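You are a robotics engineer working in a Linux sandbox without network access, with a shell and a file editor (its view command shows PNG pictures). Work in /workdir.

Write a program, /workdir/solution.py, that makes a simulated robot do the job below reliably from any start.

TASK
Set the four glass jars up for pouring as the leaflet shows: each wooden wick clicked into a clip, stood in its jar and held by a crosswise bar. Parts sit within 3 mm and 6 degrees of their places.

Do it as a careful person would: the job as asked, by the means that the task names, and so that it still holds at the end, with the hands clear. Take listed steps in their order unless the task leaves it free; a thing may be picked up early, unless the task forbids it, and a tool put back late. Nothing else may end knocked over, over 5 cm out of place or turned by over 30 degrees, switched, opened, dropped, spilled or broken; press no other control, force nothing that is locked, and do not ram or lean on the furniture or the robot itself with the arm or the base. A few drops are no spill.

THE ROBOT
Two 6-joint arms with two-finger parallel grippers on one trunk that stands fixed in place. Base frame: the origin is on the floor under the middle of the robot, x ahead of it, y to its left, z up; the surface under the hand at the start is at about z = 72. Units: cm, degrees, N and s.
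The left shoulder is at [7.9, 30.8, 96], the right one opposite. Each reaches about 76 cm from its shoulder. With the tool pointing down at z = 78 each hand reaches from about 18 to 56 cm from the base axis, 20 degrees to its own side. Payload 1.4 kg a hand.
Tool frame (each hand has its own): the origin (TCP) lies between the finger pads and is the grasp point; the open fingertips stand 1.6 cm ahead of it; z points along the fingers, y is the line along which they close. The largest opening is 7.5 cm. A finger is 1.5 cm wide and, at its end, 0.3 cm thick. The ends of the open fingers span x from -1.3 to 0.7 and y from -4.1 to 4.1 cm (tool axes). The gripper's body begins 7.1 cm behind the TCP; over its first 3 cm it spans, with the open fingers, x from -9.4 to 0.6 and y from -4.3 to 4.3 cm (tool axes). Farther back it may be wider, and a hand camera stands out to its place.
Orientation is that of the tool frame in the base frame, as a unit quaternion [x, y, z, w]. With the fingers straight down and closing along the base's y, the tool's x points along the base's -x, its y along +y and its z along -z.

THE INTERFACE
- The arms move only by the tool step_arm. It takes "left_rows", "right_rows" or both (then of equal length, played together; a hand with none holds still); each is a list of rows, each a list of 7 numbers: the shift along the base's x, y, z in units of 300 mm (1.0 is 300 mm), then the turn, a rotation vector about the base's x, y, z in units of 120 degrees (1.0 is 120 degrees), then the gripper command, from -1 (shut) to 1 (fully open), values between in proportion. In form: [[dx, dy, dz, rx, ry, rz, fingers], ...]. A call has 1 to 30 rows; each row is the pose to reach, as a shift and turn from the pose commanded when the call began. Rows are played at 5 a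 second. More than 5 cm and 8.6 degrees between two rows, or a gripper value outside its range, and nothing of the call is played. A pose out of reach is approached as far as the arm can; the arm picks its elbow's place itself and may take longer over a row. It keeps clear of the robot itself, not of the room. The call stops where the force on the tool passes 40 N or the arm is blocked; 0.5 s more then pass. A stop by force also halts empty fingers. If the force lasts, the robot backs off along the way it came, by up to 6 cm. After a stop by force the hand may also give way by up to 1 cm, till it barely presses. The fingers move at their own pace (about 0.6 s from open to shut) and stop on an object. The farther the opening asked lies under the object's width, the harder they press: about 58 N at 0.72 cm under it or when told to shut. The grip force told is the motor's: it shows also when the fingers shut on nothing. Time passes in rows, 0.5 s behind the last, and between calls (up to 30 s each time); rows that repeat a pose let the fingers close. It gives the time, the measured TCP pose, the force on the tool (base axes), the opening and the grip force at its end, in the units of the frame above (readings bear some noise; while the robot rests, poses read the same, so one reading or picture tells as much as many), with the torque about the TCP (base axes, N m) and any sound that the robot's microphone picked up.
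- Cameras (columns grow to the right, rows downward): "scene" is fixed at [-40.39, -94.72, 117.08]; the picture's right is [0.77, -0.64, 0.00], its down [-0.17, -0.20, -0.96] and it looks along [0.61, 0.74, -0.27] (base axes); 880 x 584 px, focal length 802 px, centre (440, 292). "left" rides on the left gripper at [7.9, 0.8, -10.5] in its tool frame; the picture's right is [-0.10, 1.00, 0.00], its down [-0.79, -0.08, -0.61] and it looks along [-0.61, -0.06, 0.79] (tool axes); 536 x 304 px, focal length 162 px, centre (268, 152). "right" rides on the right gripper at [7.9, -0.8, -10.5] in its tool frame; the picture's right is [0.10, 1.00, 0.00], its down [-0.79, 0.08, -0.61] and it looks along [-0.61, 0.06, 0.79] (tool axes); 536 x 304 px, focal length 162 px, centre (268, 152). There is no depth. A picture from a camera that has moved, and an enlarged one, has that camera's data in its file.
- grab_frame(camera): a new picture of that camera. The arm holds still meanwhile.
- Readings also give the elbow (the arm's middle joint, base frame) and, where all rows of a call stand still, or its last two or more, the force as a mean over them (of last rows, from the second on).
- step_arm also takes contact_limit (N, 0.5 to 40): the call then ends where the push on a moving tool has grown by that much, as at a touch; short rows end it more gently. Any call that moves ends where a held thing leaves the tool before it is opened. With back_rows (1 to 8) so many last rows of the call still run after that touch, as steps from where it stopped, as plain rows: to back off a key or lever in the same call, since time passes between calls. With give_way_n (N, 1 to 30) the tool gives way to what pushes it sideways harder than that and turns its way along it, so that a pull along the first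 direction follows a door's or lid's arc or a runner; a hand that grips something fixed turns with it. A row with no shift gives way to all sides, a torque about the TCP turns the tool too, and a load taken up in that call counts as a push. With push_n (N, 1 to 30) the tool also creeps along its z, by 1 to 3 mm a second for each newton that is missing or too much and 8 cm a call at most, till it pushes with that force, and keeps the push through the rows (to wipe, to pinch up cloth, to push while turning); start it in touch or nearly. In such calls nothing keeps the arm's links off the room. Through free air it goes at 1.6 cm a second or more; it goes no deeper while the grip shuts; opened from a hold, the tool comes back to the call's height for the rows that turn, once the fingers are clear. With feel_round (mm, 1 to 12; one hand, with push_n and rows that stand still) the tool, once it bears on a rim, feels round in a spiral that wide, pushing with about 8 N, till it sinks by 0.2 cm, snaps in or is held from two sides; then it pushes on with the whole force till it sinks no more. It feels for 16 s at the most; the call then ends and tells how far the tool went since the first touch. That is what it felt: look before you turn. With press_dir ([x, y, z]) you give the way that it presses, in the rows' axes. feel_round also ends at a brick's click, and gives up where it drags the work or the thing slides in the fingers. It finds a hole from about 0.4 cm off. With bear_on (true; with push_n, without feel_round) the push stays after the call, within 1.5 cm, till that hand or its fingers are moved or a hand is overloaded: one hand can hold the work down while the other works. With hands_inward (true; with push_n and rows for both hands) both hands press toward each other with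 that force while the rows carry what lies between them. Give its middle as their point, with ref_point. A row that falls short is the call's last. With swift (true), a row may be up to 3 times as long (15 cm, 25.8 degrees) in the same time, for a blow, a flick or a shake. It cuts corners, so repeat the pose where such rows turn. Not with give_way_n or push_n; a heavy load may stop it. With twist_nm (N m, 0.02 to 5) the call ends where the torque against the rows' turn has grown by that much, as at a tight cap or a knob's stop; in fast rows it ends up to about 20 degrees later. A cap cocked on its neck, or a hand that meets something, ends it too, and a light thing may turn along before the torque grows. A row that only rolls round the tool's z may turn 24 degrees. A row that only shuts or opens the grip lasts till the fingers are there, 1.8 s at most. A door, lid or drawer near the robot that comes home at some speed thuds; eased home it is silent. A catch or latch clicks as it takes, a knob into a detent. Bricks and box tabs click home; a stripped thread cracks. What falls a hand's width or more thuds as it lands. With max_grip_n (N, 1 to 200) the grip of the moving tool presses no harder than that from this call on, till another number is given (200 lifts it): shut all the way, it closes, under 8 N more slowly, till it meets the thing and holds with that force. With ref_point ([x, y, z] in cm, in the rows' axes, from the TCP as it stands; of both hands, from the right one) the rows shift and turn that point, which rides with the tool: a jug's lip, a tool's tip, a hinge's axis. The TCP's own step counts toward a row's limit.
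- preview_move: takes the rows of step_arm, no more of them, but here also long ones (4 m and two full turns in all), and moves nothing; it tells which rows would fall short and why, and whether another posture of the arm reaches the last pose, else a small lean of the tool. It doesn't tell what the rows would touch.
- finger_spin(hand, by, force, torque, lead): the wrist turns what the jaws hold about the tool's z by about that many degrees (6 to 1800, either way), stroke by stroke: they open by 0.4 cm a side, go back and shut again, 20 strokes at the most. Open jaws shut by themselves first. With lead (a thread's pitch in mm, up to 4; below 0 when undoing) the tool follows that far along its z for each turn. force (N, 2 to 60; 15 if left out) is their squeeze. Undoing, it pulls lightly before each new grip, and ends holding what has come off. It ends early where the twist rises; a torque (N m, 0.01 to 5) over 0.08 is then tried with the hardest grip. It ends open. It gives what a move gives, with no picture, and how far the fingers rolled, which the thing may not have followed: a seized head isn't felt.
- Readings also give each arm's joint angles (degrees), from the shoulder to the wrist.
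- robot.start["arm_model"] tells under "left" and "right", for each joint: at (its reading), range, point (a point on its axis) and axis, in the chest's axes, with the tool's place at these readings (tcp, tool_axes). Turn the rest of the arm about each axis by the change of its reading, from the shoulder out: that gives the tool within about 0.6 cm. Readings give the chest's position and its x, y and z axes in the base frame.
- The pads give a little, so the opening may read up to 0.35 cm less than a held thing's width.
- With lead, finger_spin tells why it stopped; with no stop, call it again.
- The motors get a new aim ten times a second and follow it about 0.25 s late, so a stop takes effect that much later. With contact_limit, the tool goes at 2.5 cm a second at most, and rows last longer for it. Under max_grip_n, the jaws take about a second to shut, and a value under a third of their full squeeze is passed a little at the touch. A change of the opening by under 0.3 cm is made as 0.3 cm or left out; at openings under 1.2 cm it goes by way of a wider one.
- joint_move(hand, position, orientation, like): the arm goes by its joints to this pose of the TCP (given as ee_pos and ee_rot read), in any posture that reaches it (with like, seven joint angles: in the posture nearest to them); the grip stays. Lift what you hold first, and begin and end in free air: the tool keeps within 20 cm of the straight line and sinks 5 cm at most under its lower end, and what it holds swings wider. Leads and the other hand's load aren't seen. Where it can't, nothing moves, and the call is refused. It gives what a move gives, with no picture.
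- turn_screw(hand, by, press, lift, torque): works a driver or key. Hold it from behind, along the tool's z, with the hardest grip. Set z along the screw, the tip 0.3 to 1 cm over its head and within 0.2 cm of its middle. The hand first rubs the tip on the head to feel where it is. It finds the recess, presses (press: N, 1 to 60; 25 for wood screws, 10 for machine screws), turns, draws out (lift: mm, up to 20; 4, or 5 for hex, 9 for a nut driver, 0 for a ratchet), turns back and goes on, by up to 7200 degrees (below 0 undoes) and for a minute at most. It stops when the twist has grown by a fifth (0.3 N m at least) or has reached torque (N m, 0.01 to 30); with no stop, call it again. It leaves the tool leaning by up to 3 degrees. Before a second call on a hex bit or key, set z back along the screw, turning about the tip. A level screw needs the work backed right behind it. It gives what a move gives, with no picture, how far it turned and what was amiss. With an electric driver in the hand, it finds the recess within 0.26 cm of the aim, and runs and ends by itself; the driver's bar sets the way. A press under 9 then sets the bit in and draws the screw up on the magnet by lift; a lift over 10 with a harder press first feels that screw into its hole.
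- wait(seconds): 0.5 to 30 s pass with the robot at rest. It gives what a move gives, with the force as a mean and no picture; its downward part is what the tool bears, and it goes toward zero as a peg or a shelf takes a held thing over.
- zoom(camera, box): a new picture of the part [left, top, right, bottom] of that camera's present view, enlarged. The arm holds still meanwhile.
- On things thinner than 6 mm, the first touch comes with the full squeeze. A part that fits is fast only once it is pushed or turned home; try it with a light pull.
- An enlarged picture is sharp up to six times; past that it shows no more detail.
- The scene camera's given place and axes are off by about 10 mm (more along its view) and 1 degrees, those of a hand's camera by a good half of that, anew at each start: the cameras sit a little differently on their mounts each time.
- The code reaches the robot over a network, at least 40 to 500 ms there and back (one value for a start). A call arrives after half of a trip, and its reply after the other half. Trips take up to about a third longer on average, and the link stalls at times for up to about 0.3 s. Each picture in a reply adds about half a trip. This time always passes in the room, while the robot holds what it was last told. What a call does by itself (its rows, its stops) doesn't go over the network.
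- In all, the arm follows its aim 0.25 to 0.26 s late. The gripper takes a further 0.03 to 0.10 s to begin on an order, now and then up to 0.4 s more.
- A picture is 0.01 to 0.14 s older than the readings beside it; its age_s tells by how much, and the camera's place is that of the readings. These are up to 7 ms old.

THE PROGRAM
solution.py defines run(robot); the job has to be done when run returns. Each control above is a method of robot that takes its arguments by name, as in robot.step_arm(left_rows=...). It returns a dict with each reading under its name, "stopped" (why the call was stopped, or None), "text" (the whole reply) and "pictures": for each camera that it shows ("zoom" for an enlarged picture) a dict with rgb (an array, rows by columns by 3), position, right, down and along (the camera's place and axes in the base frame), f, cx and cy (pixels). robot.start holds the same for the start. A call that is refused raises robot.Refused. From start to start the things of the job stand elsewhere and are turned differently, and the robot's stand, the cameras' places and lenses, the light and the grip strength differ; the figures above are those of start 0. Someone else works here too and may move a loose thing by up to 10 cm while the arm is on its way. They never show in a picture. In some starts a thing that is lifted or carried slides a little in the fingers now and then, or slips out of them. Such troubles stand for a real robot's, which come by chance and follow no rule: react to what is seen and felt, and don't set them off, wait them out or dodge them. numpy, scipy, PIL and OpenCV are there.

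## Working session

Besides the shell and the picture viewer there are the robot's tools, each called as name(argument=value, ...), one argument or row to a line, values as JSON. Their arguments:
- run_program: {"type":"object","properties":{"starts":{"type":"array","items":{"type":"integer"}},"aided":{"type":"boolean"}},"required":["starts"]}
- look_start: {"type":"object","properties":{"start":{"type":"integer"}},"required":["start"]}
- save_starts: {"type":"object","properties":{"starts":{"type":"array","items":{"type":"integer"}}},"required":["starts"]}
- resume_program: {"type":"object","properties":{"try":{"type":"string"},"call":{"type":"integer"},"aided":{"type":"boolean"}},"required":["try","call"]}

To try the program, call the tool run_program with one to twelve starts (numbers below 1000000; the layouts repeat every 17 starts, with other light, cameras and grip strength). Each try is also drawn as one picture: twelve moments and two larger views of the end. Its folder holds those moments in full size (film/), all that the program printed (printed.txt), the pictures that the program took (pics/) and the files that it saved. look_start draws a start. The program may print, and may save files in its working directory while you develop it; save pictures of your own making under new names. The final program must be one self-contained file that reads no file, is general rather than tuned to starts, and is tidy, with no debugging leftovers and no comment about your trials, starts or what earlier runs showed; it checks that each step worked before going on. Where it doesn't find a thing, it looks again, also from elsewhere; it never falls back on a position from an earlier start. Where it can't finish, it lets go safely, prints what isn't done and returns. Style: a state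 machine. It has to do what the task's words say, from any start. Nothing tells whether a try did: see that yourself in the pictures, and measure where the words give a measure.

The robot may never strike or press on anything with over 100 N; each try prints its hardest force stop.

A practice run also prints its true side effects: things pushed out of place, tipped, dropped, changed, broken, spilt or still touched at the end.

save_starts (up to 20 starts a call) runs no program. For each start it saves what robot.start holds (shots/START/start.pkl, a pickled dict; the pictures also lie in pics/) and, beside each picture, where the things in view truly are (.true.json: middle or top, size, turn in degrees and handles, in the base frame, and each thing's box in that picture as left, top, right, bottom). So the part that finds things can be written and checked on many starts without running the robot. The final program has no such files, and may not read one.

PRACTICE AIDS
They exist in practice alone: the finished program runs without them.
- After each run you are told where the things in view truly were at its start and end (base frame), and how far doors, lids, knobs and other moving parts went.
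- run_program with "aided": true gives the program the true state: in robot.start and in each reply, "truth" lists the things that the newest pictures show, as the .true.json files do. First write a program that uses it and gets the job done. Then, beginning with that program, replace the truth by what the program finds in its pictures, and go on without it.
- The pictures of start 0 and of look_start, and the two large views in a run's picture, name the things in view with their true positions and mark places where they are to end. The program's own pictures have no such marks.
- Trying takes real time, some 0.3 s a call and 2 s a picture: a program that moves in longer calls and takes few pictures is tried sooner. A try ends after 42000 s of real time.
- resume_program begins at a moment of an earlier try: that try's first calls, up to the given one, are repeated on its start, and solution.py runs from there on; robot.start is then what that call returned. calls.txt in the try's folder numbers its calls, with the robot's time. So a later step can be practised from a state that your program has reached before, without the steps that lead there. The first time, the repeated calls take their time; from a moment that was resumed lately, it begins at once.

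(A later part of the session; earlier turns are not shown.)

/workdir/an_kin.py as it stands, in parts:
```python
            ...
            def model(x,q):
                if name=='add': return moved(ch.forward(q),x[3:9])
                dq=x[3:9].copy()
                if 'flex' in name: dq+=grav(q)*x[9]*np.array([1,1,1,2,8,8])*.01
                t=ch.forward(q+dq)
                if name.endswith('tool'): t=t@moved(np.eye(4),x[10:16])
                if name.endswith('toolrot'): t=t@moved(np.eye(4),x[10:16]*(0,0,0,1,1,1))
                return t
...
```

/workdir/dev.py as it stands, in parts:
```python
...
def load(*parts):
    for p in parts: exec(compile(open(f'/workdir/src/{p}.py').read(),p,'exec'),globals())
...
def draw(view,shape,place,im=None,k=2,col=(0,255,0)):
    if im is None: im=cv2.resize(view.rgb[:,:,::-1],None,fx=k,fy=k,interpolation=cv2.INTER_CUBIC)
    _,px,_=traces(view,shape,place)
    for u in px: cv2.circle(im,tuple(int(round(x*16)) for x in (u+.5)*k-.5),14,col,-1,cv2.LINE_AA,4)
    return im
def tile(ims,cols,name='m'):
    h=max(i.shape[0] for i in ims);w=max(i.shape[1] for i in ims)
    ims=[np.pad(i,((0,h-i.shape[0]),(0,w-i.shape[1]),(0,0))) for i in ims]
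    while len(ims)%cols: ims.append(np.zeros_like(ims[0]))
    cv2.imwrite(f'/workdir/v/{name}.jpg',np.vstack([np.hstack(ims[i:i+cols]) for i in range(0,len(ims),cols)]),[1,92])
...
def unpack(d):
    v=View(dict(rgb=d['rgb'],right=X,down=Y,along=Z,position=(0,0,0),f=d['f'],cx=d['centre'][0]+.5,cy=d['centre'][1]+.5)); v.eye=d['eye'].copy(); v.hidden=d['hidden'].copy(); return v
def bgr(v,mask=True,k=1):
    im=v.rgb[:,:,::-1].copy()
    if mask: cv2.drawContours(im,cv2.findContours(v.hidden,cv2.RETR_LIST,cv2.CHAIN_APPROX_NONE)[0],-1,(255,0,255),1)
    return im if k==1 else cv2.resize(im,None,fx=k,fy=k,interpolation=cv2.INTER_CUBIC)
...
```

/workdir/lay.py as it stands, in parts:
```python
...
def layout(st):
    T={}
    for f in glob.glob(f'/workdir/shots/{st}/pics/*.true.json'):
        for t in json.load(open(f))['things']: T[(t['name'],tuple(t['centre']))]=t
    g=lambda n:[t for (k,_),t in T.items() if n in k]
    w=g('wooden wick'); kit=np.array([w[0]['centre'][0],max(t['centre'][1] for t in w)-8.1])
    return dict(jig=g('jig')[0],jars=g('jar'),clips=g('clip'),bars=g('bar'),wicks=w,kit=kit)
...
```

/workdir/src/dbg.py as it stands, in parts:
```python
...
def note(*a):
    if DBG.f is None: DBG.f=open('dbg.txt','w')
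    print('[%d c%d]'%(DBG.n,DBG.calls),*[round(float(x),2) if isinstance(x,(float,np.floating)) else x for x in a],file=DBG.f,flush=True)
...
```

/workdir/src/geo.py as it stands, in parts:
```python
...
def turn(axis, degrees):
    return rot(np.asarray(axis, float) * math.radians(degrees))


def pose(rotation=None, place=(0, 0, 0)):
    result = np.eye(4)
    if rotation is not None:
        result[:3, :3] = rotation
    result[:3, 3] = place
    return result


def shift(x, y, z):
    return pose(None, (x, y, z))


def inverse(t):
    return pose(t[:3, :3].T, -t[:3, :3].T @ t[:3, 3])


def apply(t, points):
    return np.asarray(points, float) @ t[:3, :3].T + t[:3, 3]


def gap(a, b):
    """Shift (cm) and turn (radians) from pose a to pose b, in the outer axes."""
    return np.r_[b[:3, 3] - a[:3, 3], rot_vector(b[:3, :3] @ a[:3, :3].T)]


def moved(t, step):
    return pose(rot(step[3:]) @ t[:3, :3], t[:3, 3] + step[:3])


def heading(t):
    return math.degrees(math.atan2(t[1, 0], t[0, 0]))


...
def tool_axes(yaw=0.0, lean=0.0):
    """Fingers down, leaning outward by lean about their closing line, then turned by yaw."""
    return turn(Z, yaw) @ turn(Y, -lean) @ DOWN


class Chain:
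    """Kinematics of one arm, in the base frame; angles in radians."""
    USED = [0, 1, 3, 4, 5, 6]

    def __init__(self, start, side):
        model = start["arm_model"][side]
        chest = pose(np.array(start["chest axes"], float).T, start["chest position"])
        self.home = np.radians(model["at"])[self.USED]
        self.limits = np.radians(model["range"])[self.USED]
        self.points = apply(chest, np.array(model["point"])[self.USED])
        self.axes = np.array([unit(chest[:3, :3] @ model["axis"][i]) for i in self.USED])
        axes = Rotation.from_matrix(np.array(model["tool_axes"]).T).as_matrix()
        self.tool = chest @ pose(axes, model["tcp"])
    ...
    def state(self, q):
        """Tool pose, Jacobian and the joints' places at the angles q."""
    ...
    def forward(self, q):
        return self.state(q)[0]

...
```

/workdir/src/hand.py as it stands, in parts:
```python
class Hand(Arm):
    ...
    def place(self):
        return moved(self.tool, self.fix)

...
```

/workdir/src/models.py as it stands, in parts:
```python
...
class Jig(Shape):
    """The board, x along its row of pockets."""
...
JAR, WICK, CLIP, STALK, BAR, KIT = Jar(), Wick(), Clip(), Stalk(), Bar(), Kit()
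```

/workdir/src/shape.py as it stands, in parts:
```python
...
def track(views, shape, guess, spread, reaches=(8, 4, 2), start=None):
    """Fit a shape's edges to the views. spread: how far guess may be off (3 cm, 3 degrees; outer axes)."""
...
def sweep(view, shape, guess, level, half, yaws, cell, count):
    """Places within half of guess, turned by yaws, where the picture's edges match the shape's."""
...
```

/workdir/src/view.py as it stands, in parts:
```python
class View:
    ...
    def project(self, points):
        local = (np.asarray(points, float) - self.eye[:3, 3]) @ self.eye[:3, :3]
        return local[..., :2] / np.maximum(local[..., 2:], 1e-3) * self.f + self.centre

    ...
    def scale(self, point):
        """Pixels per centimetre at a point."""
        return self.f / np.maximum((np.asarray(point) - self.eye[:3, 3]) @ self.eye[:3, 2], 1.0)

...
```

```bash
cd /workdir && cat src/t_wick.py && cat src/t_survey.py && cat dev.py dm.py lay.py
```

```text
def sight(h,shape,guess,points,spread,half=0,yaws=(0,),height=None,name='',margin=1.0):
    v=h.look(apply(guess,points),margin)
    f=locate([v],shape,guess,spread,half,yaws,6) if half else track([v],shape,guess,spread,(12,6,3,2))
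    show(name,v,(shape,f.place)); p=f.place
    if height is not None: p=h.level(f.place,height,[v])
    note(name,'score',f.score,f.count,'diff',deg(gap(guess,f.place)),'sd',deg(np.sqrt(np.diag(f.scatter))),'fix',deg(h.fix),'at',pz(p))
    return p,v
def run(robot):
    robot=Spy(robot)
    R=Hand(robot,'right'); th=robot.start['truth']
    get=lambda n:[t for t in th if n in t['name']]
    w=get('wooden wick'); kit=pose(None,[w[0]['centre'][0],max(t['centre'][1] for t in w)-8.1,72])
    R.go(kit@pose(tool_axes(0,5),(-12,0,22)),speed=25)
    R.calibrate()
    kit,v=sight(R,KIT,kit,KIT.corners,(3,3,1.5,4,4,4),3,(-5,-2.5,0,2.5,5),72,'kit')
    RACK=cuboid(-7,1.7,-11,11,.8,3.3)
    k=1; lean=20
    grasp=pose(tool_axes(0,lean),(0.1,0,9.0))
    slot=shift(0,Kit.SLOTS[k],MAT)
    R.go(shift(0,0,4)@kit@slot@grasp,opening=2.4)
    kit,v=sight(R,KIT,kit,RACK,(2,2,1,2,2,3),1.5,(-2,0,2),72,'rack')
    R.go(shift(0,0,3)@kit@slot@grasp,speed=6); note('miss',np.degrees(R.miss))
    R.go(kit@slot@grasp,speed=6); note('miss',np.degrees(R.miss),deg(gap(R.place,kit@slot@grasp)))
    for i in range(4):
        kit,v=sight(R,KIT,kit,RACK,(1,1,.5,1,1,1),0,(0,),72,'rack')
        e=deg(gap(R.place,kit@slot@grasp)); note('err',e)
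        p=apply(inverse(grasp),(0,0,2)); t=apply(kit@slot,(0,0,2))
        if np.linalg.norm((apply(R.place,p)-t)[:2])<.1: break
        R.trim(p,t,landing=False)
    held=inverse(R.place)@kit@slot; want=inverse(grasp); 
    d=gap(want,held); d[[1,3,5]]=0; held=moved(want,d)
    R.grip(0,rows=5); note('grip',R.width,R.reply['right_grip_force'],R.force,deg(gap(R.place,kit@slot@grasp)))
    k2,v=sight(R,KIT,kit,RACK,(1,1,.5,1,1,1),0,name='rack gripped')
    wick,v=sight(R,Wick(2.5),kit@slot,WICK.corners,(.1,.1,.05,1.2,1.2,1),0,name='wick gripped')
    start=R.place
    for dz in (1.2,4.5):
        R.go(shift(0,0,dz)@start,speed=4,free=False); note('pull',dz,deg(gap(R.place,shift(0,0,dz)@start)),R.force,R.heard[-200:] if 'sound' in R.heard else '')
        k2,v=sight(R,KIT,kit,RACK,(1,1,.5,1,1,1),0,name='rack pulled')
    wick,v=sight(R,WICK,R.place@held,WICK.corners,(.1,.1,.1,1.2,1.2,1),0,name='wick held')
    note(R.reply['text'])
    c=get('clip')[1]; clip=pose(turn(Z,wrap(c['yaw'],180)),np.r_[c['centre'][:2],72.8])
    clip=kit@inverse(pose(None,[w[0]['centre'][0],max(t['centre'][1] for t in w)-8.1,72]))@clip
    goal=lambda dz: clip@shift(0,0,.1+dz)@inverse(held)
    R.go(goal(6),goal(3))
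    kit,v=sight(R,KIT,kit,KIT.corners,(1,1,.5,1,1,1),0,height=72,name='kit')
    clip,v=sight(R,CLIP,clip,np.vstack([CLIP.corners,CLIP.corners+(0,0,3)]),(1,1,.05,.3,.3,5),1,(-4,0,4),name='clip')
    foot=held[:3,3]
    def look(name):
        v=R.look(apply(clip,np.vstack([CLIP.corners,CLIP.corners+(0,0,3)])),1); f=locate([v],CLIP,clip,(1,1,1,3,3,3),1); show(name,v,(CLIP,f.place),(WICK,R.place@held))
        note(name,'off',deg(gap(f.place@shift(0,0,.1),R.place@held)),'F',R.force,'clip',f.score,deg(gap(clip,f.place)),'e',np.degrees(R.aim_q-R.q),[l for l in R.heard.split('\n') if 'sound' in l.lower() or 'click' in l])
    R.go(goal(1.7),speed=5); note('miss',np.degrees(R.miss),deg(gap(R.place,goal(1.7))))
    for i in range(3):
        clip,v=sight(R,CLIP,clip,np.vstack([CLIP.corners,CLIP.corners+(0,0,3)]),(1,1,.1,.3,.3,3),0,name='clip')
        t=apply(clip,(0,0,1.3)); e=(apply(R.place,foot)-t); note('err',e)
        if np.linalg.norm(e[:2])<.1: break
        R.trim(foot,t,landing=False)
    R.go(shift(.1,0,0)@goal(0.4),speed=3,free=False); look('in')
    t=apply(clip,(0,0,.1))
    R.trim(foot,t); look('trimmed')
    R.land(foot,t); look('landed')
    q0=R.q.copy()
    for F in (8,14,20,25):
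        R.bear(q0,foot,[F-2,F,F]); look('F%d'%F)
        if 'click' in R.heard: note(R.heard); break
    R.bear(q0,foot,[F*.6,F*.3,0]); R.relax(); look('slack')
    R.go(goal(3),speed=4)
    look('up')

import pickle
def pack(view): return dict(rgb=view.rgb,eye=view.eye,f=view.f,centre=view.centre,hidden=view.hidden,told=view.told)
def run(robot):
    R,L=Hand(robot,'right'),Hand(robot,'left'); th=robot.start['truth']; out={}
    get=lambda n:[t for t in th if n in t['name']]
    w=get('wooden wick'); kit=np.array([w[0]['centre'][0],max(t['centre'][1] for t in w)-8.1,72])
    jig=np.array(get('jig')[0]['centre']); jars=np.mean([t['centre'] for t in get('jar')],0)
    log=[]
    def go(h,g):
        h.go(g,speed=25); log.append((h.side,np.degrees(h.miss).round(2).tolist(),h.push.tolist(),gap(h.place,g).round(3).tolist()))
    go(L,pose(tool_axes(0,0),(33,32,97)))
    go(R,pose(tool_axes(0,0),(32,-17,97)))
    for h in (R,L):
        f=h.calibrate(); g=gap(h.told_mount,h.mount); print(h.side,round(f.score,2),g[:3].round(2),np.degrees(g[3:]).round(2))
        h.grip(0.6)
        out[h.side+'0']=pack(h.look())
    go(R,pose(tool_axes(0,0),kit+(-12,0,20)))
    out['kit']=pack(R.look())
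    for i,(x0,x1,y0,y1) in enumerate(((-24,-10,-20,0),(-24,-10,-4,16),(-12,3,-20,0),(-12,3,-4,16))):
        out['mat%d'%i]=pack(R.look(kit+rectangle(x0,x1,y0,y1,1),1))
    out['jig0']=pack(L.look(jig+rectangle(-10,10,-20,20,0),1))
    go(L,pose(tool_axes(20,0),np.r_[jars[:2]+(-7,-4),94]))
    out['tray']=pack(L.look())
    out['jars']=pack(L.look(jars+cuboid(-9,9,-9,9,-3.4,3.4),2))
    pickle.dump(dict(views=out,truth=th,log=log),open('log.pkl','wb'))
import pickle,json,glob,os,sys
def load(*parts):
    for p in parts: exec(compile(open(f'/workdir/src/{p}.py').read(),p,'exec'),globals())
load('geo','arm','view','shape')
np.set_printoptions(precision=2,suppress=True,linewidth=200)
def pic(path):
    p=json.load(open(path+'.json')); p['rgb']=cv2.imread(path+'.png')[:,:,::-1].copy(); return p
def draw(view,shape,place,im=None,k=2,col=(0,255,0)):
    if im is None: im=cv2.resize(view.rgb[:,:,::-1],None,fx=k,fy=k,interpolation=cv2.INTER_CUBIC)
    _,px,_=traces(view,shape,place)
    for u in px: cv2.circle(im,tuple(int(round(x*16)) for x in (u+.5)*k-.5),14,col,-1,cv2.LINE_AA,4)
    return im
def tile(ims,cols,name='m'):
    h=max(i.shape[0] for i in ims);w=max(i.shape[1] for i in ims)
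    ims=[np.pad(i,((0,h-i.shape[0]),(0,w-i.shape[1]),(0,0))) for i in ims]
    while len(ims)%cols: ims.append(np.zeros_like(ims[0]))
    cv2.imwrite(f'/workdir/v/{name}.jpg',np.vstack([np.hstack(ims[i:i+cols]) for i in range(0,len(ims),cols)]),[1,92])
def deg(g): return np.r_[g[:3],np.degrees(g[3:])]
def shapefit(make,p0,items,spread=(2,2,2,5,5,5),rounds=5,reach=3,sp=None):
    """items: list of [views,place]; joint fit of shape parameters and places"""
    from scipy.optimize import least_squares
    p=np.array(p0,float)
    for it in range(rounds):
        sh=make(p); obs=[]
        for i,(views,pl) in enumerate(items):
            pl=items[i][1]=track(views,sh,pl,spread,(reach,2)).place
            for v in views:
                pts,px,n=traces(v,sh,pl)
                idx=np.array([np.abs(sh.points-q).sum(1).argmin() for q in pts])
                off,st=edges_near(v,px,n,reach,0.8)
                w=(st/(st+.03))**2*np.exp(-.5*(off/(reach*.5))**2); b=w.argmax(1); a=np.arange(len(b))
                obs.append((i,v,idx,px+n*off[a,b][:,None],n,np.sqrt(w[a,b])))
        def res(x):
            s=make(x[:len(p)]).points
            if len(s)!=len(sh.points): raise Exception('count')
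            return np.concatenate([np.sum((v.project(apply(moved(items[i][1],x[len(p)+6*i:][:6]),s[idx]))-u)*n,1)*w for i,v,idx,u,n,w in obs]+[(x[:len(p)]-p0)*(sp if sp is not None else 3)]+[x[len(p):]*.5])
        o=least_squares(res,np.r_[p,np.zeros(6*len(items))],loss='soft_l1',f_scale=.4,max_nfev=8)
        p=o.x[:len(p)]
        for i in range(len(items)): items[i][1]=moved(items[i][1],o.x[len(p)+6*i:][:6])
    print('rms',np.std(o.fun).round(2),'p',np.round(p,3).tolist())
    return p
load('models','hand')
def unpack(d):
    v=View(dict(rgb=d['rgb'],right=X,down=Y,along=Z,position=(0,0,0),f=d['f'],cx=d['centre'][0]+.5,cy=d['centre'][1]+.5)); v.eye=d['eye'].copy(); v.hidden=d['hidden'].copy(); return v
def bgr(v,mask=True,k=1):
    im=v.rgb[:,:,::-1].copy()
    if mask: cv2.drawContours(im,cv2.findContours(v.hidden,cv2.RETR_LIST,cv2.CHAIN_APPROX_NONE)[0],-1,(255,0,255),1)
    return im if k==1 else cv2.resize(im,None,fx=k,fy=k,interpolation=cv2.INTER_CUBIC)
def views(run):
    out={}
    with open(glob.glob(f'/workdir/runs/{run}*')[0]+'/views.pkl','rb') as f:
        while True:
            try: n,name,d,items=pickle.load(f)
            except EOFError: return out
            d['rgb']=cv2.imdecode(d['rgb'],1); d['hidden']=cv2.imdecode(d['hidden'],0); out[n]=(unpack(d),name,items)
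import sys,glob,cv2,numpy as np
# dm.py run first last [cols] : montage of debug pictures
d=glob.glob(f'/workdir/runs/{sys.argv[1]}*')[0]; ns=[]
for a in sys.argv[2].split(','):
    p=[int(x) for x in a.split('-')]; ns+=list(range(p[0],p[-1]+1))
cols=int(sys.argv[3]) if len(sys.argv)>3 else 3
ims=[cv2.imread(f'{d}/d{n:03d}.jpg') for n in ns]; ims=[cv2.resize(i,(536,304)) for i in ims if i is not None]
while len(ims)%cols: ims.append(np.zeros_like(ims[0]))
cv2.imwrite('/workdir/v/m.jpg',np.vstack([np.hstack(ims[i:i+cols]) for i in range(0,len(ims),cols)]),[1,90])
from dev import *
def layout(st):
    T={}
    for f in glob.glob(f'/workdir/shots/{st}/pics/*.true.json'):
        for t in json.load(open(f))['things']: T[(t['name'],tuple(t['centre']))]=t
    g=lambda n:[t for (k,_),t in T.items() if n in k]
    w=g('wooden wick'); kit=np.array([w[0]['centre'][0],max(t['centre'][1] for t in w)-8.1])
    return dict(jig=g('jig')[0],jars=g('jar'),clips=g('clip'),bars=g('bar'),wicks=w,kit=kit)
if __name__=='__main__':
    ims=[]
    for st in range(17):
        l=layout(st); im=np.full((230,530,3),255,np.uint8); k=4.6
        P=lambda p:(int((68-p[1])*k),int((68-p[0])*k))
        def box(c,s,yaw,col):
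            R=turn(Z,yaw)[:2,:2]; pts=np.array([P(np.array(c[:2])+R@(np.array(s[:2])*d/2)) for d in ((1,1),(1,-1),(-1,-1),(-1,1))]); cv2.polylines(im,[pts],True,col,1,cv2.LINE_AA)
        j=l['jig']; box(j['centre'],j['size'],j['yaw'],(0,100,200))
        for q in (-1.5,-.5,.5,1.5): cv2.circle(im,P(np.array(j['centre'])+turn(Z,j['yaw'])@X*8.2*q),13,(0,100,200))
        box(l['kit']+(-9,0),(21,22.3),0,(200,100,0))
        for t in l['jars']: cv2.circle(im,P(t['centre']),13,(0,0,200))
        for n,c in (('clips',(0,0,0)),('bars',(0,0,120)),('wicks',(0,150,0))):
            for t in l[n]: box(t['centre'],t['size'],t['yaw'],c if t['tilt']<3 else (255,0,255))
        for y in (30,-30): cv2.circle(im,P((6,y)),int(49*k),(180,180,180)); cv2.circle(im,P((6,y)),int(60*k),(220,220,220))
        cv2.line(im,P((l['kit'][0]-23,70)),P((l['kit'][0]-23,-45)),(150,150,150))
        cv2.putText(im,str(st),(5,15),0,.6,(0,0,0)); cv2.rectangle(im,(0,0),(529,229),(0,0,0)); ims.append(im)
    tile(ims,3)
    S=pickle.load(open('shots/0/start.pkl','rb')); c=Chain(S,'right'); print(np.degrees(c.limits)); print(c.points); 
    for st in range(0,17,2):
        S=pickle.load(open(f'shots/{st}/start.pkl','rb')); print(S['left_ee_pos'],S['right_ee_pos'],S['chest position'])
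```

View /workdir/start0/pics/000_scene.png

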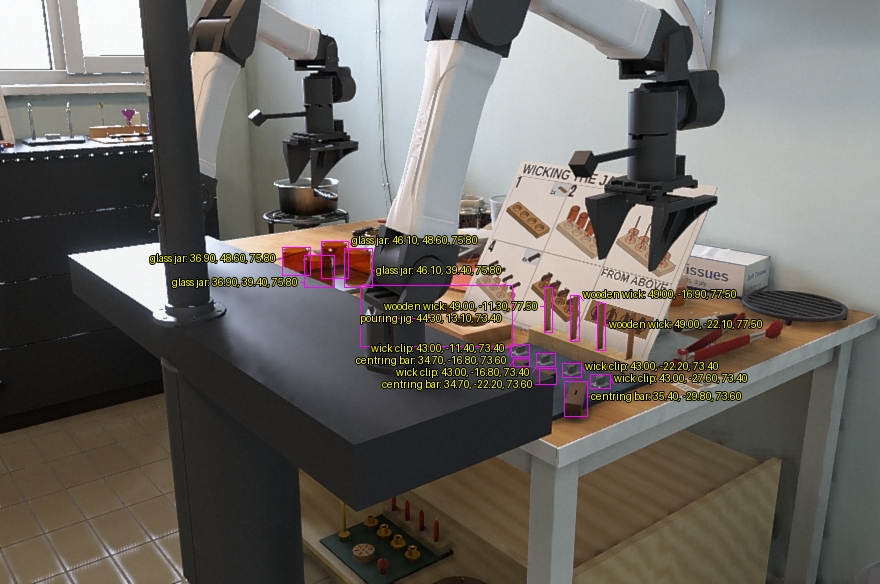

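```bash
cd /workdir && python3 lay.py | head -30 && cp v/m.jpg v/lay.jpg && cat > /tmp/a.py <<'E'
import sys; sys.path.insert(0,'/workdir')
from dev import *
ims=[]
for st in (0,1,6,10,12,15):
    d=pickle.load(open(f'/workdir/runs/011_start{st}/log.pkl','rb'))
    for k in ('right0','left0','kit','tray'):
        ims.append(bgr(unpack(d['views'][k])))
tile(ims,4)
E
python3 /tmp/a.py
```

```text
[[-148.  173.]
 [ -88.  118.]
 [   2.  175.]
 [ -88.   88.]
 [   2.  178.]
 [-118.  118.]]
[[  5.97 -30.    91.91]
 [  7.95 -30.28  96.  ]
 [ 16.62 -31.52 120.9 ]
 [ 41.45 -35.09 118.29]
 [ 45.39 -35.66 110.9 ]
 [ 41.49 -35.07 107.36]]
[37.35, 44.79, 94.41] [37.19, -35.03, 94.25] [-0.02, 0.0, 96.0]
[38.48, 42.42, 94.43] [29.84, -25.75, 98.93] [0.01, 0.0, 96.0]
[38.7, 42.4, 93.62] [29.63, -25.98, 99.74] [0.0, -0.0, 95.99]
[30.33, 14.03, 101.32] [32.28, -52.43, 94.5] [0.01, 0.0, 96.01]
[37.19, 45.76, 94.5] [34.23, -24.63, 100.41] [-0.01, -0.01, 95.99]
[39.16, 41.83, 94.36] [27.69, -31.7, 97.55] [0.01, -0.0, 96.0]
[28.41, 17.75, 102.01] [25.52, -9.51, 101.24] [-0.0, 0.01, 96.0]
[27.27, 2.09, 94.57] [30.41, -25.04, 99.62] [-0.0, -0.0, 96.0]
[27.08, 45.64, 96.35] [25.61, -46.89, 101.0] [0.01, -0.0, 95.99]
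```

View /workdir/v/lay.jpg

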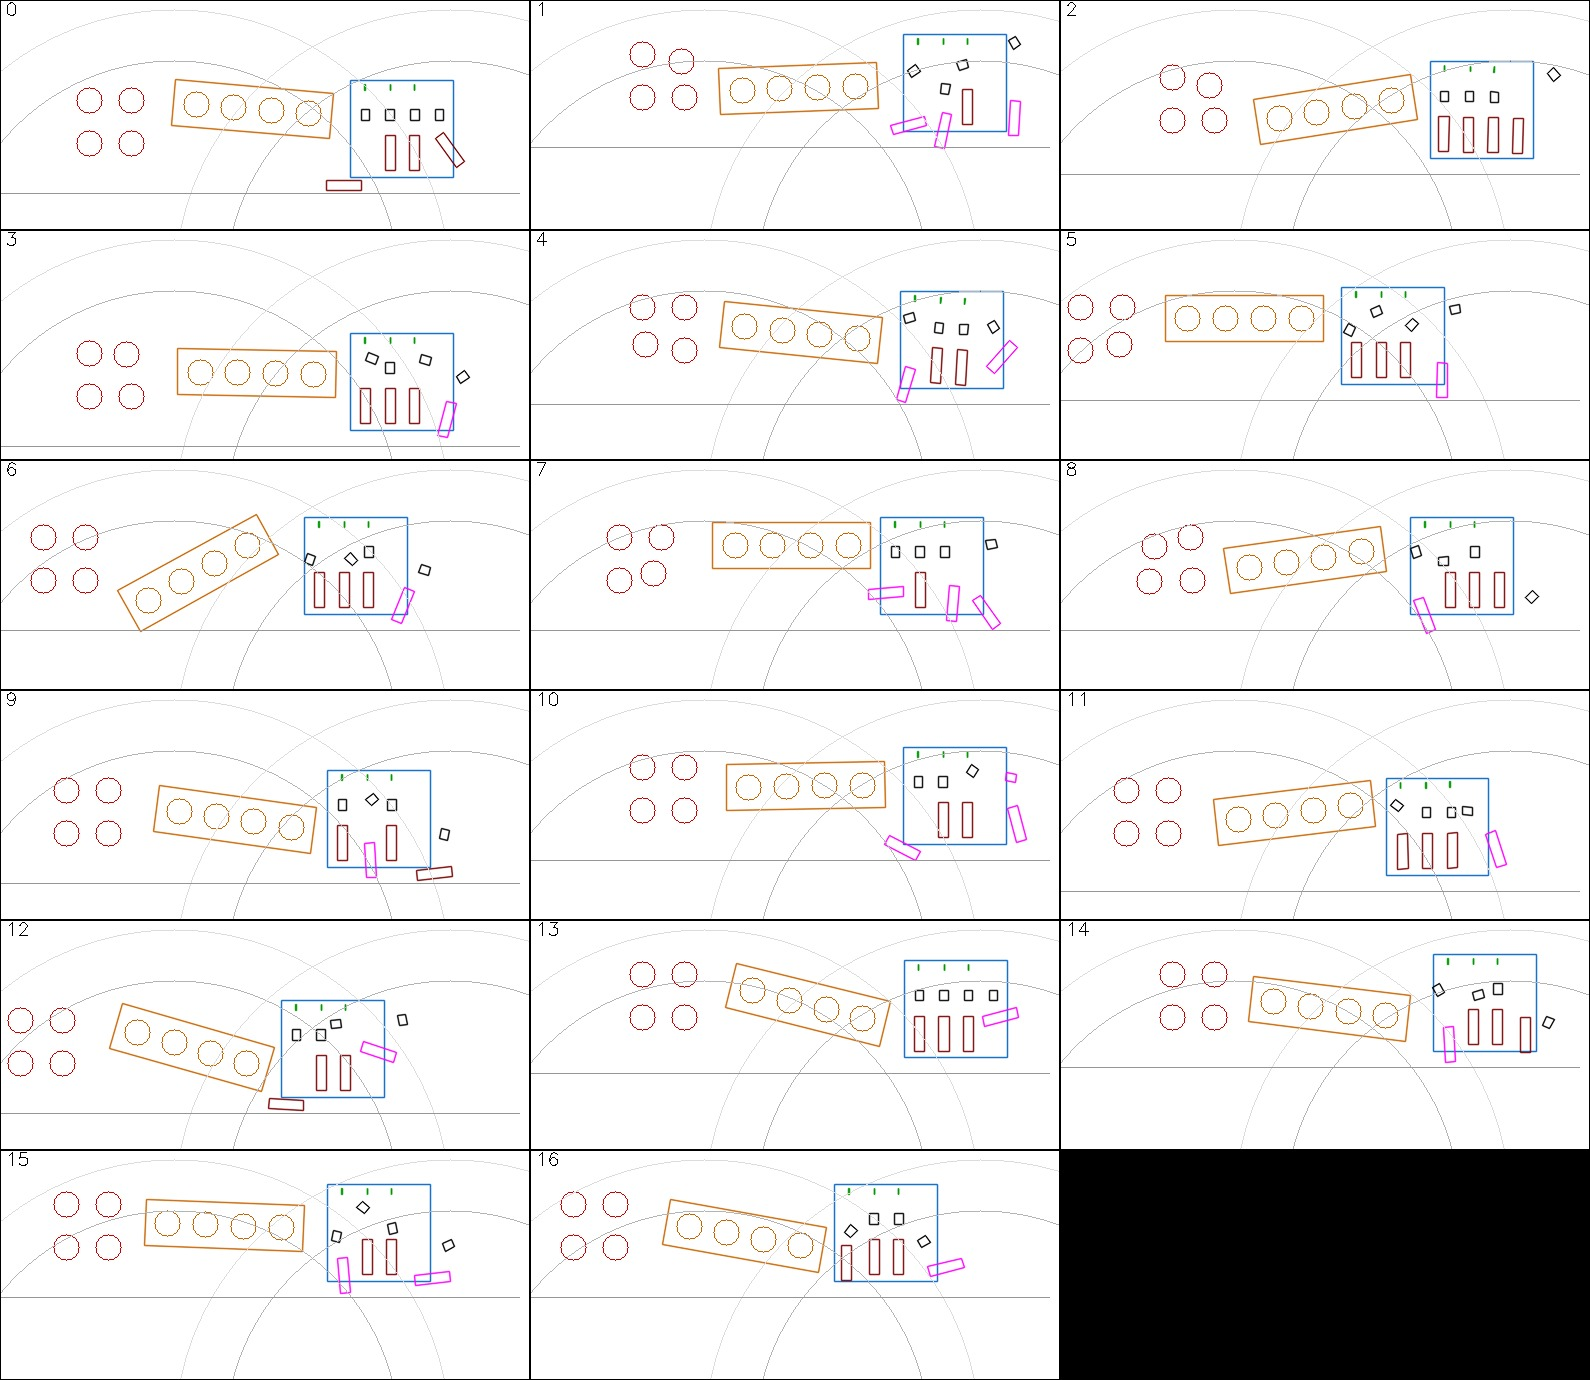

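View /workdir/v/m.jpg

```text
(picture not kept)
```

```bash
cd /workdir
cat > /tmp/a.py <<'E'
import sys,time; sys.path.insert(0,'/workdir')
from dev import *
from lay import layout
def find(v,shape,guess,half,yaws,cell=0.7,count=12):
    level=apply(guess,shape.middle)[2]
    rough=sweep(v,shape,guess,level,half,yaws,cell,count)
    fits=[track([v],shape,r.place,(3,3,1.5,4,4,5),(12,8,4,2)) for r in rough]
    return rough,fits
ims=[]
JIG=Jig()
for st in (0,1,6,10,12,15):
    d=pickle.load(open(f'/workdir/runs/011_start{st}/log.pkl','rb')); l=layout(st)
    for key,sh,g,half,yaws,tr in (('right0',KIT,pose(None,(50,-15,72)),(18,22),range(-20,21,4),l['kit']),('left0',JIG,pose(turn(Z,-90),(45,18,72)),(16,20),range(-44,45,4),l['jig']['centre'][:2])):
        v=unpack(d['views'][key]); t=time.time()
        r,f=find(v,sh,g,half,yaws); b=int(np.argmax([x.score for x in f]))
        ok=[np.linalg.norm(x.place[:2,3]-tr)<3.5 for x in f]
        print(st,key,round(time.time()-t,2),'best',b,round(f[b].score,2),f[b].count,f[b].place[:2,3]-tr,round(f[b].place[2,3],1),'nok',sum(ok),'false max',max([round(x.score,2) for x,o in zip(f,ok) if not o]+[0]),np.round([x.score for x in r[:4]],2))
        ims.append(draw(v,sh,f[b].place,k=1))
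tile(ims,4)
E
python3 /tmp/a.py
```

```text
0 right0 0.25 best 0 0.77 213 [-1.42 -0.45] 71.0 nok 1 false max 0.64 [0.43 0.37 0.36 0.32]
0 left0 0.28 best 0 0.83 337 [-0.98 -0.24] 71.7 nok 1 false max 0.68 [0.58 0.44 0.39 0.3 ]
1 right0 0.21 best 1 0.7 160 [-0.29  2.26] 71.2 nok 2 false max 0.53 [0.31 0.31 0.31 0.3 ]
1 left0 0.29 best 0 0.82 356 [-1.58 -1.6 ] 72.3 nok 1 false max 0.75 [0.61 0.46 0.43 0.35]
6 right0 0.22 best 0 0.68 195 [-0.21  0.92] 72.0 nok 1 false max 0.51 [0.41 0.39 0.31 0.29]
6 left0 0.28 best 0 0.77 353 [ 0.47 -0.2 ] 72.2 nok 1 false max 0.58 [0.61 0.49 0.45 0.4 ]
10 right0 0.21 best 1 0.65 206 [-0.38  0.03] 71.2 nok 1 false max 0.55 [0.43 0.4  0.39 0.33]
10 left0 0.28 best 0 0.8 373 [-1.26 -1.05] 72.0 nok 1 false max 0.71 [0.63 0.43 0.42 0.31]
12 right0 0.23 best 0 0.74 241 [ 0.69 -0.3 ] 72.5 nok 2 false max 0.66 [0.42 0.38 0.35 0.33]
12 left0 0.27 best 0 0.73 356 [ 0.47 -0.16] 72.0 nok 1 false max 0.57 [0.62 0.47 0.43 0.39]
15 right0 0.19 best 3 0.74 110 [1.49 1.34] 73.3 nok 1 false max 0.68 [0.35 0.32 0.32 0.31]
15 left0 0.27 best 0 0.84 250 [-0.3  -0.53] 72.0 nok 1 false max 0.68 [0.45 0.4  0.33 0.32]
```

```bash
cd /workdir && cat > /tmp/b.py <<'E'
import sys,time; sys.path.insert(0,'/workdir')
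from dev import *
from lay import layout
def find(v,shape,guess,half,yaws,cell=0.7,count=12):
    level=apply(guess,shape.middle)[2]
    rough=sweep(v,shape,guess,level,half,yaws,cell,count)
    return max([track([v],shape,r.place,(3,3,1.5,4,4,5),(12,8,4,2)) for r in rough],key=lambda f:f.score)
ims=[]
for st in (0,1,6,10,12,15):
    d=pickle.load(open(f'/workdir/runs/011_start{st}/log.pkl','rb')); l=layout(st)
    v=unpack(d['views']['kit']); kit=pose(None,np.r_[l['kit'],72]); f=find(v,KIT,kit,4,(-4,0,4)); ch=kit@inverse(f.place)
    vs=[unpack(d['views']['mat%d'%i]) for i in range(4)]
    for w in vs: w.eye=ch@w.eye
    f=track(vs,KIT,kit,(1,1,1,1,1,1),(6,3,2)); ch=kit@inverse(f.place)
    for w in vs: w.eye=ch@w.eye
    print('start',st,f.score)
    out=[bgr(w) for w in vs]
    for name,sh,tr,step,spread,tile_ in (('clip',CLIP,l['clips'],15,(.5,.5,.4,6,6,8),6),('bar',BAR,l['bars'],6,(.7,.7,.5,8,8,5),9)):
        t=time.time(); rough=[]
        for x in np.arange(-23+tile_/2,-1,tile_):
            for y in np.arange(-18+tile_/2,18,tile_):
                z=.8 if (x>-19.5 and abs(y)<11.1) else 0
                g=kit@shift(x,y,z)
                px=[w.project(apply(g,sh.middle)) for w in vs]
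                k=int(np.argmin([np.abs((p-w.size/2)/w.size).max() for p,w in zip(px,vs)])); w=vs[k]
                cell=max(sh.cell,1.2/float(w.scale(g[:3,3])))*1.3
                rough+=[(r,k,cell) for r in sweep(w,sh,g,apply(g,sh.middle)[2],tile_/2,range(0,180,step),cell,3)]
        t1=time.time()-t
        rough.sort(key=lambda r:-r[0].score); fits=[]
        for r,k,cell in rough[:24]:
            f=track([vs[k]],sh,r.place,spread,(6,4,2)); f.k=k; f.r=r.score; fits.append(f)
        fits.sort(key=lambda f:-f.score); keep=[]
        for f in fits:
            if all(np.linalg.norm(f.place[:2,3]-g.place[:2,3])>1.8 for g in keep): keep.append(f)
        print(' ',name,'%.1f %.1f'%(t1,time.time()-t),end=' ')
        for f in keep[:8]:
            e=min(np.linalg.norm(f.place[:2,3]-np.array(q['centre'][:2])) for q in tr)
            print(('+' if e<1.2 else '-')+'%.2f/%.2f/%d'%(f.score,f.r,f.count),end=' ')
            if f.score>.5: draw(vs[f.k],sh,f.place,out[f.k],1,(0,255,0) if e<1.2 else (0,0,255))
        print()
    ims+=out
tile(ims,4)
E
python3 /tmp/b.py
```

```text
start 0 0.7827727108479561
  clip 0.6 0.8 +0.76/0.56/195 +0.76/0.63/196 +0.75/0.57/196 +0.67/0.61/197 -0.42/0.32/216 -0.40/0.34/106 -0.36/0.32/202 -0.35/0.31/195 
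  bar 0.6 0.7 +0.83/0.72/154 +0.82/0.43/119 +0.79/0.74/154 +0.62/0.39/152 -0.45/0.32/167 -0.44/0.26/133 -0.43/0.22/72 -0.43/0.22/151 
start 1 0.7398142003455245
  clip 0.6 0.8 +0.80/0.57/165 +0.74/0.57/168 +0.73/0.45/198 +0.66/0.47/173 -0.34/0.34/159 -0.34/0.31/195 -0.33/0.31/201 -0.32/0.30/194 
  bar 0.6 0.8 +0.81/0.60/115 +0.74/0.63/167 +0.74/0.29/75 +0.50/0.49/167 -0.46/0.54/145 -0.41/0.29/167 -0.41/0.46/154 -0.39/0.30/167 
start 6 0.7144850323313688
  clip 0.6 0.8 +0.75/0.55/169 +0.66/0.51/171 +0.64/0.51/198 +0.63/0.61/196 -0.39/0.44/195 -0.38/0.31/193 -0.37/0.32/201 -0.33/0.31/202 
  bar 0.6 0.8 +0.80/0.74/154 +0.78/0.35/90 +0.75/0.25/61 +0.72/0.59/167 -0.46/0.27/130 -0.43/0.31/167 -0.40/0.32/167 -0.29/0.46/155 
start 10 0.7261885356112759
  clip 0.6 0.8 +0.65/0.63/196 +0.65/0.55/196 +0.62/0.50/195 +0.54/0.33/174 -0.35/0.41/195 -0.33/0.34/173 -0.29/0.40/196 -0.28/0.33/179 
  bar 0.6 0.8 +0.78/0.70/154 +0.78/0.66/167 +0.76/0.30/74 -0.45/0.47/145 -0.43/0.44/138 -0.42/0.31/138 +0.40/0.60/152 -0.39/0.51/167 
start 12 0.8050858952034626
  clip 0.6 0.8 +0.84/0.50/161 +0.81/0.64/196 +0.80/0.56/196 +0.71/0.53/169 -0.35/0.34/198 -0.35/0.39/196 -0.34/0.34/175 -0.34/0.34/201 
  bar 0.6 0.8 +0.88/0.77/154 +0.86/0.63/154 +0.80/0.67/167 +0.80/0.63/165 -0.46/0.48/134 -0.41/0.42/165 -0.36/0.30/167 -0.36/0.39/140 
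start 15 0.7487074445297708
  clip 0.6 0.8 +0.79/0.60/174 +0.70/0.56/197 +0.69/0.41/183 +0.67/0.47/199 -0.38/0.35/185 -0.38/0.31/202 -0.36/0.34/212 -0.33/0.30/195 
  bar 0.6 0.8 +0.85/0.50/119 +0.85/0.43/106 +0.80/0.72/152 +0.72/0.66/165 -0.44/0.33/167 -0.43/0.31/167 -0.43/0.32/167 -0.38/0.54/167 
```

View /workdir/v/m.jpg

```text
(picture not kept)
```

```bash
cd /workdir && mkdir -p old && cp -r src old/src_ctx2 && cat > src/arm.py <<'E'


class Trouble(Exception):
    """A step did not come out as it should."""


class Arm:
    """One arm. Its soft joints stick, so every move is led by the joints' friction."""
    LEADS = np.radians([[0.38, 0.8, 0.8, 0.5, 0.8, 0.75], [-0.36, -1.9, -0.75, -0.95, -0.7, -0.76]])
    STIFFNESS = np.array([80.0, 80.0, 80.0, 40.0, 10.0, 10.0])
    LEAST = np.radians([0.03, 0.05, 0.05, 0.05, 0.05, 0.1])
    FULL = 7.5

    def __init__(self, robot, side):
        self.robot, self.side = robot, side
        self.chain = Chain(robot.start, side)
        self.leads = self.LEADS.copy()
        self.offset, self.twist = np.zeros(3), np.zeros(3)
        self.read(robot.start)
        self.aim_q = self.q.copy()
        self.opening, self.heard = self.FULL, ""

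    def read(self, reply):
        side = self.side
        seen = pose(Rotation.from_quat(reply[side + "_ee_rot"]).as_matrix(), reply[side + "_ee_pos"])
        q = np.radians(reply[side + "_joint angles"])[Chain.USED]
        tool, jacobian, _ = self.chain.state(q)
        weight = np.array([1 / 0.012] * 3 + [1 / 0.0008] * 3)
        a = np.vstack([jacobian * weight[:, None], np.eye(6) / 0.0006])
        self.q = q + np.linalg.lstsq(a, np.r_[gap(tool, seen) * weight, np.zeros(6)], rcond=None)[0]
        self.width = reply[side + "_width"]
        self.force = np.array(reply.get(side + "_mean force", reply[side + "_contact_force"]), float)  #D

    def fix(self, q):
        """How far the true pose of the tool lies from the one that the angles q tell."""
        return np.r_[self.offset, self.chain.state(q)[1][3:, 3:] @ self.twist]

    def place_at(self, q):
        return moved(self.chain.forward(q), self.fix(q))

    @property
    def place(self):
        return self.place_at(self.q)

    def mend(self, place):
        """The tool is now known to stand at this pose."""
        tool, jacobian, _ = self.chain.state(self.q)
        step = gap(tool, place)
        self.offset, self.twist = step[:3], np.linalg.solve(jacobian[3:, 3:], step[3:])

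    def solve(self, goal, q=None):
        if q is None:
            q = self.chain.solve(goal, Chain.REST)[0]
        return self.chain.solve(moved(goal, -self.fix(q)), q)

    def play(self, aims, opening=None, **options):
        """Play a list of joint aims, one a row."""
        self.opening = self.opening if opening is None else opening
        grip = np.clip(2 * self.opening / self.FULL - 1, -1, 1)
        steps, last = [], self.aim_q
        for q in aims:
            step = gap(self.chain.forward(last), self.chain.forward(q))
            parts = int(max(np.linalg.norm(step[:3]) / 4.4, np.linalg.norm(step[3:]) / 0.13)) + 1
            steps += [last + (q - last) * part / parts for part in range(1, parts + 1)]
            last = q
        self.heard = ""
        for first in range(0, len(steps), 30):
            origin, batch = self.chain.forward(self.aim_q), steps[first:first + 30]
            rows = [np.r_[gap(origin, self.chain.forward(q)) / np.repeat([30, math.radians(120)], 3), grip] for q in batch]
            reply = self.robot.step_arm(**{self.side + "_rows": np.array(rows).tolist()}, **options)
            self.read(reply)
            self.heard += str(reply.get("heard") or "")
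            self.aim_q = self.q.copy() if reply["stopped"] else batch[-1]
            if reply["stopped"]:
                raise Trouble(f"the {self.side} arm stopped: {reply['stopped']}")

    def line(self, goals, speed):
        """Joint angles, one set a row, along straight lines through the goals."""
        path, first = [], self.q
        for goal in goals:
            last = self.solve(goal, self.solve(goal)[0])[0]
            start = self.place_at(first)
            way = goal[:3, 3] - start[:3, 3]
            length = max(np.linalg.norm(way), np.abs(last - first).max() * 22)
            count = max(2, math.ceil(length / speed * 6.5))
            for s in np.arange(1, count + 1) / count:
                s = 0.5 * s + 0.5 * s * s * (3 - 2 * s)
                q = first + (last - first) * s
                path.append(self.solve(pose(self.place_at(q)[:3, :3], start[:3, 3] + way * s), q)[0])
            first = last
        return path

    def lead(self, push):
        """How far the aims must lie off the joints to move them that way; 0 leaves a joint slack."""
        return self.leads.mean(0) + push * (self.leads[0] - self.leads[1]) / 2

    def learn(self, push, miss):
        for row, way in zip(self.leads, (1, -1)):
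            row -= np.clip(miss, -0.008, 0.008) * np.where(push == way, 0.45, 0.1 * np.abs(push))
        self.leads = np.clip(self.leads, self.LEADS - 0.025, self.LEADS + 0.025)

    def follow(self, path, opening=None, free=True):
        """Lead the sticking joints along a path and leave them slack at its end; learn from free moves."""
        path = np.array([self.q] + list(path))
        push, aims, mark = np.zeros(6), [], path[0].copy()
        for i in range(1, len(path)):
            ahead = path[min(i + 1, len(path) - 1)] - mark
            going = np.abs(ahead) > self.LEAST
            push = np.where(going, np.sign(ahead), push)
            mark = np.where(going, path[i], mark)
            if i == 1:
                aims.append(path[0] + self.lead(0.8 * push))
            aims.append(path[i] + self.lead(push))
        self.play(aims + [aims[-1], path[-1] + self.lead(0)], opening)
        note('  miss', np.degrees(self.q - path[-1]), push, gap(self.place_at(path[-1]), self.place)[:3], self.force)  #D
        if free:
            self.learn(push, self.q - path[-1])

    def go(self, *goals, speed=6.0, **options):
        self.follow(self.line(goals, speed), **options)

    def motions(self, point):
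        """How a point that rides with the tool moves with each joint."""
        tool, jacobian, _ = self.chain.state(self.q)
        return jacobian[:3] + np.cross(jacobian[3:].T, tool[:3, :3] @ point).T

    def miss(self, point, target, landing):
        """How far a point of the tool lies beside the target: now, or once the shoulder has lowered it."""
        way = apply(self.place, point) - target
        arc = self.motions(point)[:, 1]
        return (way - arc * way[2] / arc[2] * landing)[:2]

    def trim(self, point, target, within, landing):
        """Bring a point of the tool over the target by the base joint and the wrist, which move finest."""
        extra = np.zeros(6)
        for _ in range(5):
            motions, error = self.motions(point), self.miss(point, target, landing)
            if np.linalg.norm(error) < within:
                return
            flat = motions[:2] - np.outer(motions[:2, 1], motions[2]) / motions[2, 1] * landing
            step = np.zeros(6)
            step[[0, 3]] = -np.linalg.solve(flat[:, [0, 3]], error)
            step *= np.abs(step) * np.linalg.norm(flat, axis=0) > 0.55 * within
            push, start = np.sign(step), self.q
            extra *= extra * push > 0
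            aim = start + step + self.lead(push) + extra
            self.play([start + self.lead(0.8 * push), aim, aim, start + step + self.lead(0)])
            stuck = np.abs(self.q - start) < 0.2 * np.abs(step)
            extra += np.where(stuck, push * np.radians([0.08, 0, 0, 0.2, 0, 0]), 0)
            note('  trim', error, np.degrees(step)[[0, 3]], np.degrees(self.q - start))  #D

    def land(self, point, height, force=2.0):
        """Lower a point of the tool to a height by the shoulder alone, and on with a light force."""
        sink, shoulder = -self.motions(point)[2, 1], np.eye(6)[1]
        angle = max(apply(self.place, point)[2] - height, 0.0) / sink + sink / 100 / self.STIFFNESS[1] * force
        aims = [self.q + self.lead(shoulder) + shoulder * part for part in np.linspace(0, angle, 3 + int(angle / 0.006))]
        self.play(aims + aims[-1:])

    def bear(self, q, point, forces):
        """Press a point of the tool down, with one force a row. Only the shoulder is led; the rest stick."""
        each = -self.motions(point)[2] / 100 / self.STIFFNESS
        self.play([q + each * force + self.lead(np.eye(6)[1]) for force in forces])

    def relax(self):
        self.play([self.q + self.lead(0)] * 2)

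    def grip(self, opening, rows=4, **options):
        self.play([self.aim_q] * rows, opening, **options)
E
python3 - <<'E'
import re
s=open('/workdir/src/geo.py').read()
s=s.replace('''    USED = [0, 1, 3, 4, 5, 6]
''','''    USED = [0, 1, 3, 4, 5, 6]
    REST = np.radians([0, 45, 80, 50, 90, 0])
''')
s=s.replace('''def heading(t):''','''def raised(t, height):
    return shift(0, 0, height) @ t


def tilt(t):
    """How far a pose's z axis leans from the vertical, in degrees."""
    return math.degrees(math.acos(np.clip(t[2, 2], -1, 1)))


def upright(x, y, z, yaw):
    return pose(turn(Z, yaw), (x, y, z))


def apart(a, b):
    """The level distance between two poses."""
    return float(np.linalg.norm(a[:2, 3] - b[:2, 3]))


def heading(t):''')
open('/workdir/src/geo.py','w').write(s)
E
cat > /tmp/c.py <<'E'
import sys,time; sys.path.insert(0,'/workdir')
from dev import *
S=pickle.load(open('shots/0/start.pkl','rb'))
for side in ('left','right'):
    c=Chain(S,side); print(side,np.round(c.forward(Chain.REST),2))
    t=time.time()
    for yaw in (-150,-120,-90,0,90,120):
        q,l=c.solve(pose(tool_axes(yaw,20),(42,5,76)),Chain.REST); print(yaw,np.degrees(q),round(l,3))
    print(time.time()-t)
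E
python3 /tmp/c.py
```

```text
left [[-1.    0.    0.09 47.88]
 [ 0.    1.   -0.   29.99]
 [-0.09 -0.   -1.   81.21]
 [ 0.    0.    0.    1.  ]]
-150 [  32.94   53.4    77.     59.01   72.27 -118.  ] 0.185
-120 [ 32.72  48.91  85.41  44.7   70.02 -87.1 ] 0.0
-90 [ 33.04  45.14  92.98  30.66  73.34 -55.3 ] 0.0
0 [ 35.95  43.45  96.62  23.52 101.59  34.28] 0.0
90 [ 36.29  54.61  74.74  62.78 105.97 118.  ] 3.574
120 [ 34.57  56.19  71.5   70.41  98.34 118.  ] 13.539
0.04416537284851074
right [[ -1.     0.     0.09  47.86]
 [  0.     1.     0.   -30.01]
 [ -0.09   0.    -1.    81.22]
 [  0.     0.     0.     1.  ]]
-150 [ 41.27  69.8   43.75  86.02  85.97 118.  ] 25.93
-120 [ 44.34  80.17  24.06  88.    98.19 118.  ] 16.482
-90 [ 45.17  78.18  27.97  88.   103.94 118.  ] 6.721
0 [ 45.44  57.09  70.16  38.43 104.1   43.66] 0.0
90 [ 42.89  57.28  69.75  39.06  75.49 -45.34] 0.0
120 [ 42.45  62.09  59.83  53.6   70.49 -76.78] 0.0
0.03037858009338379
```

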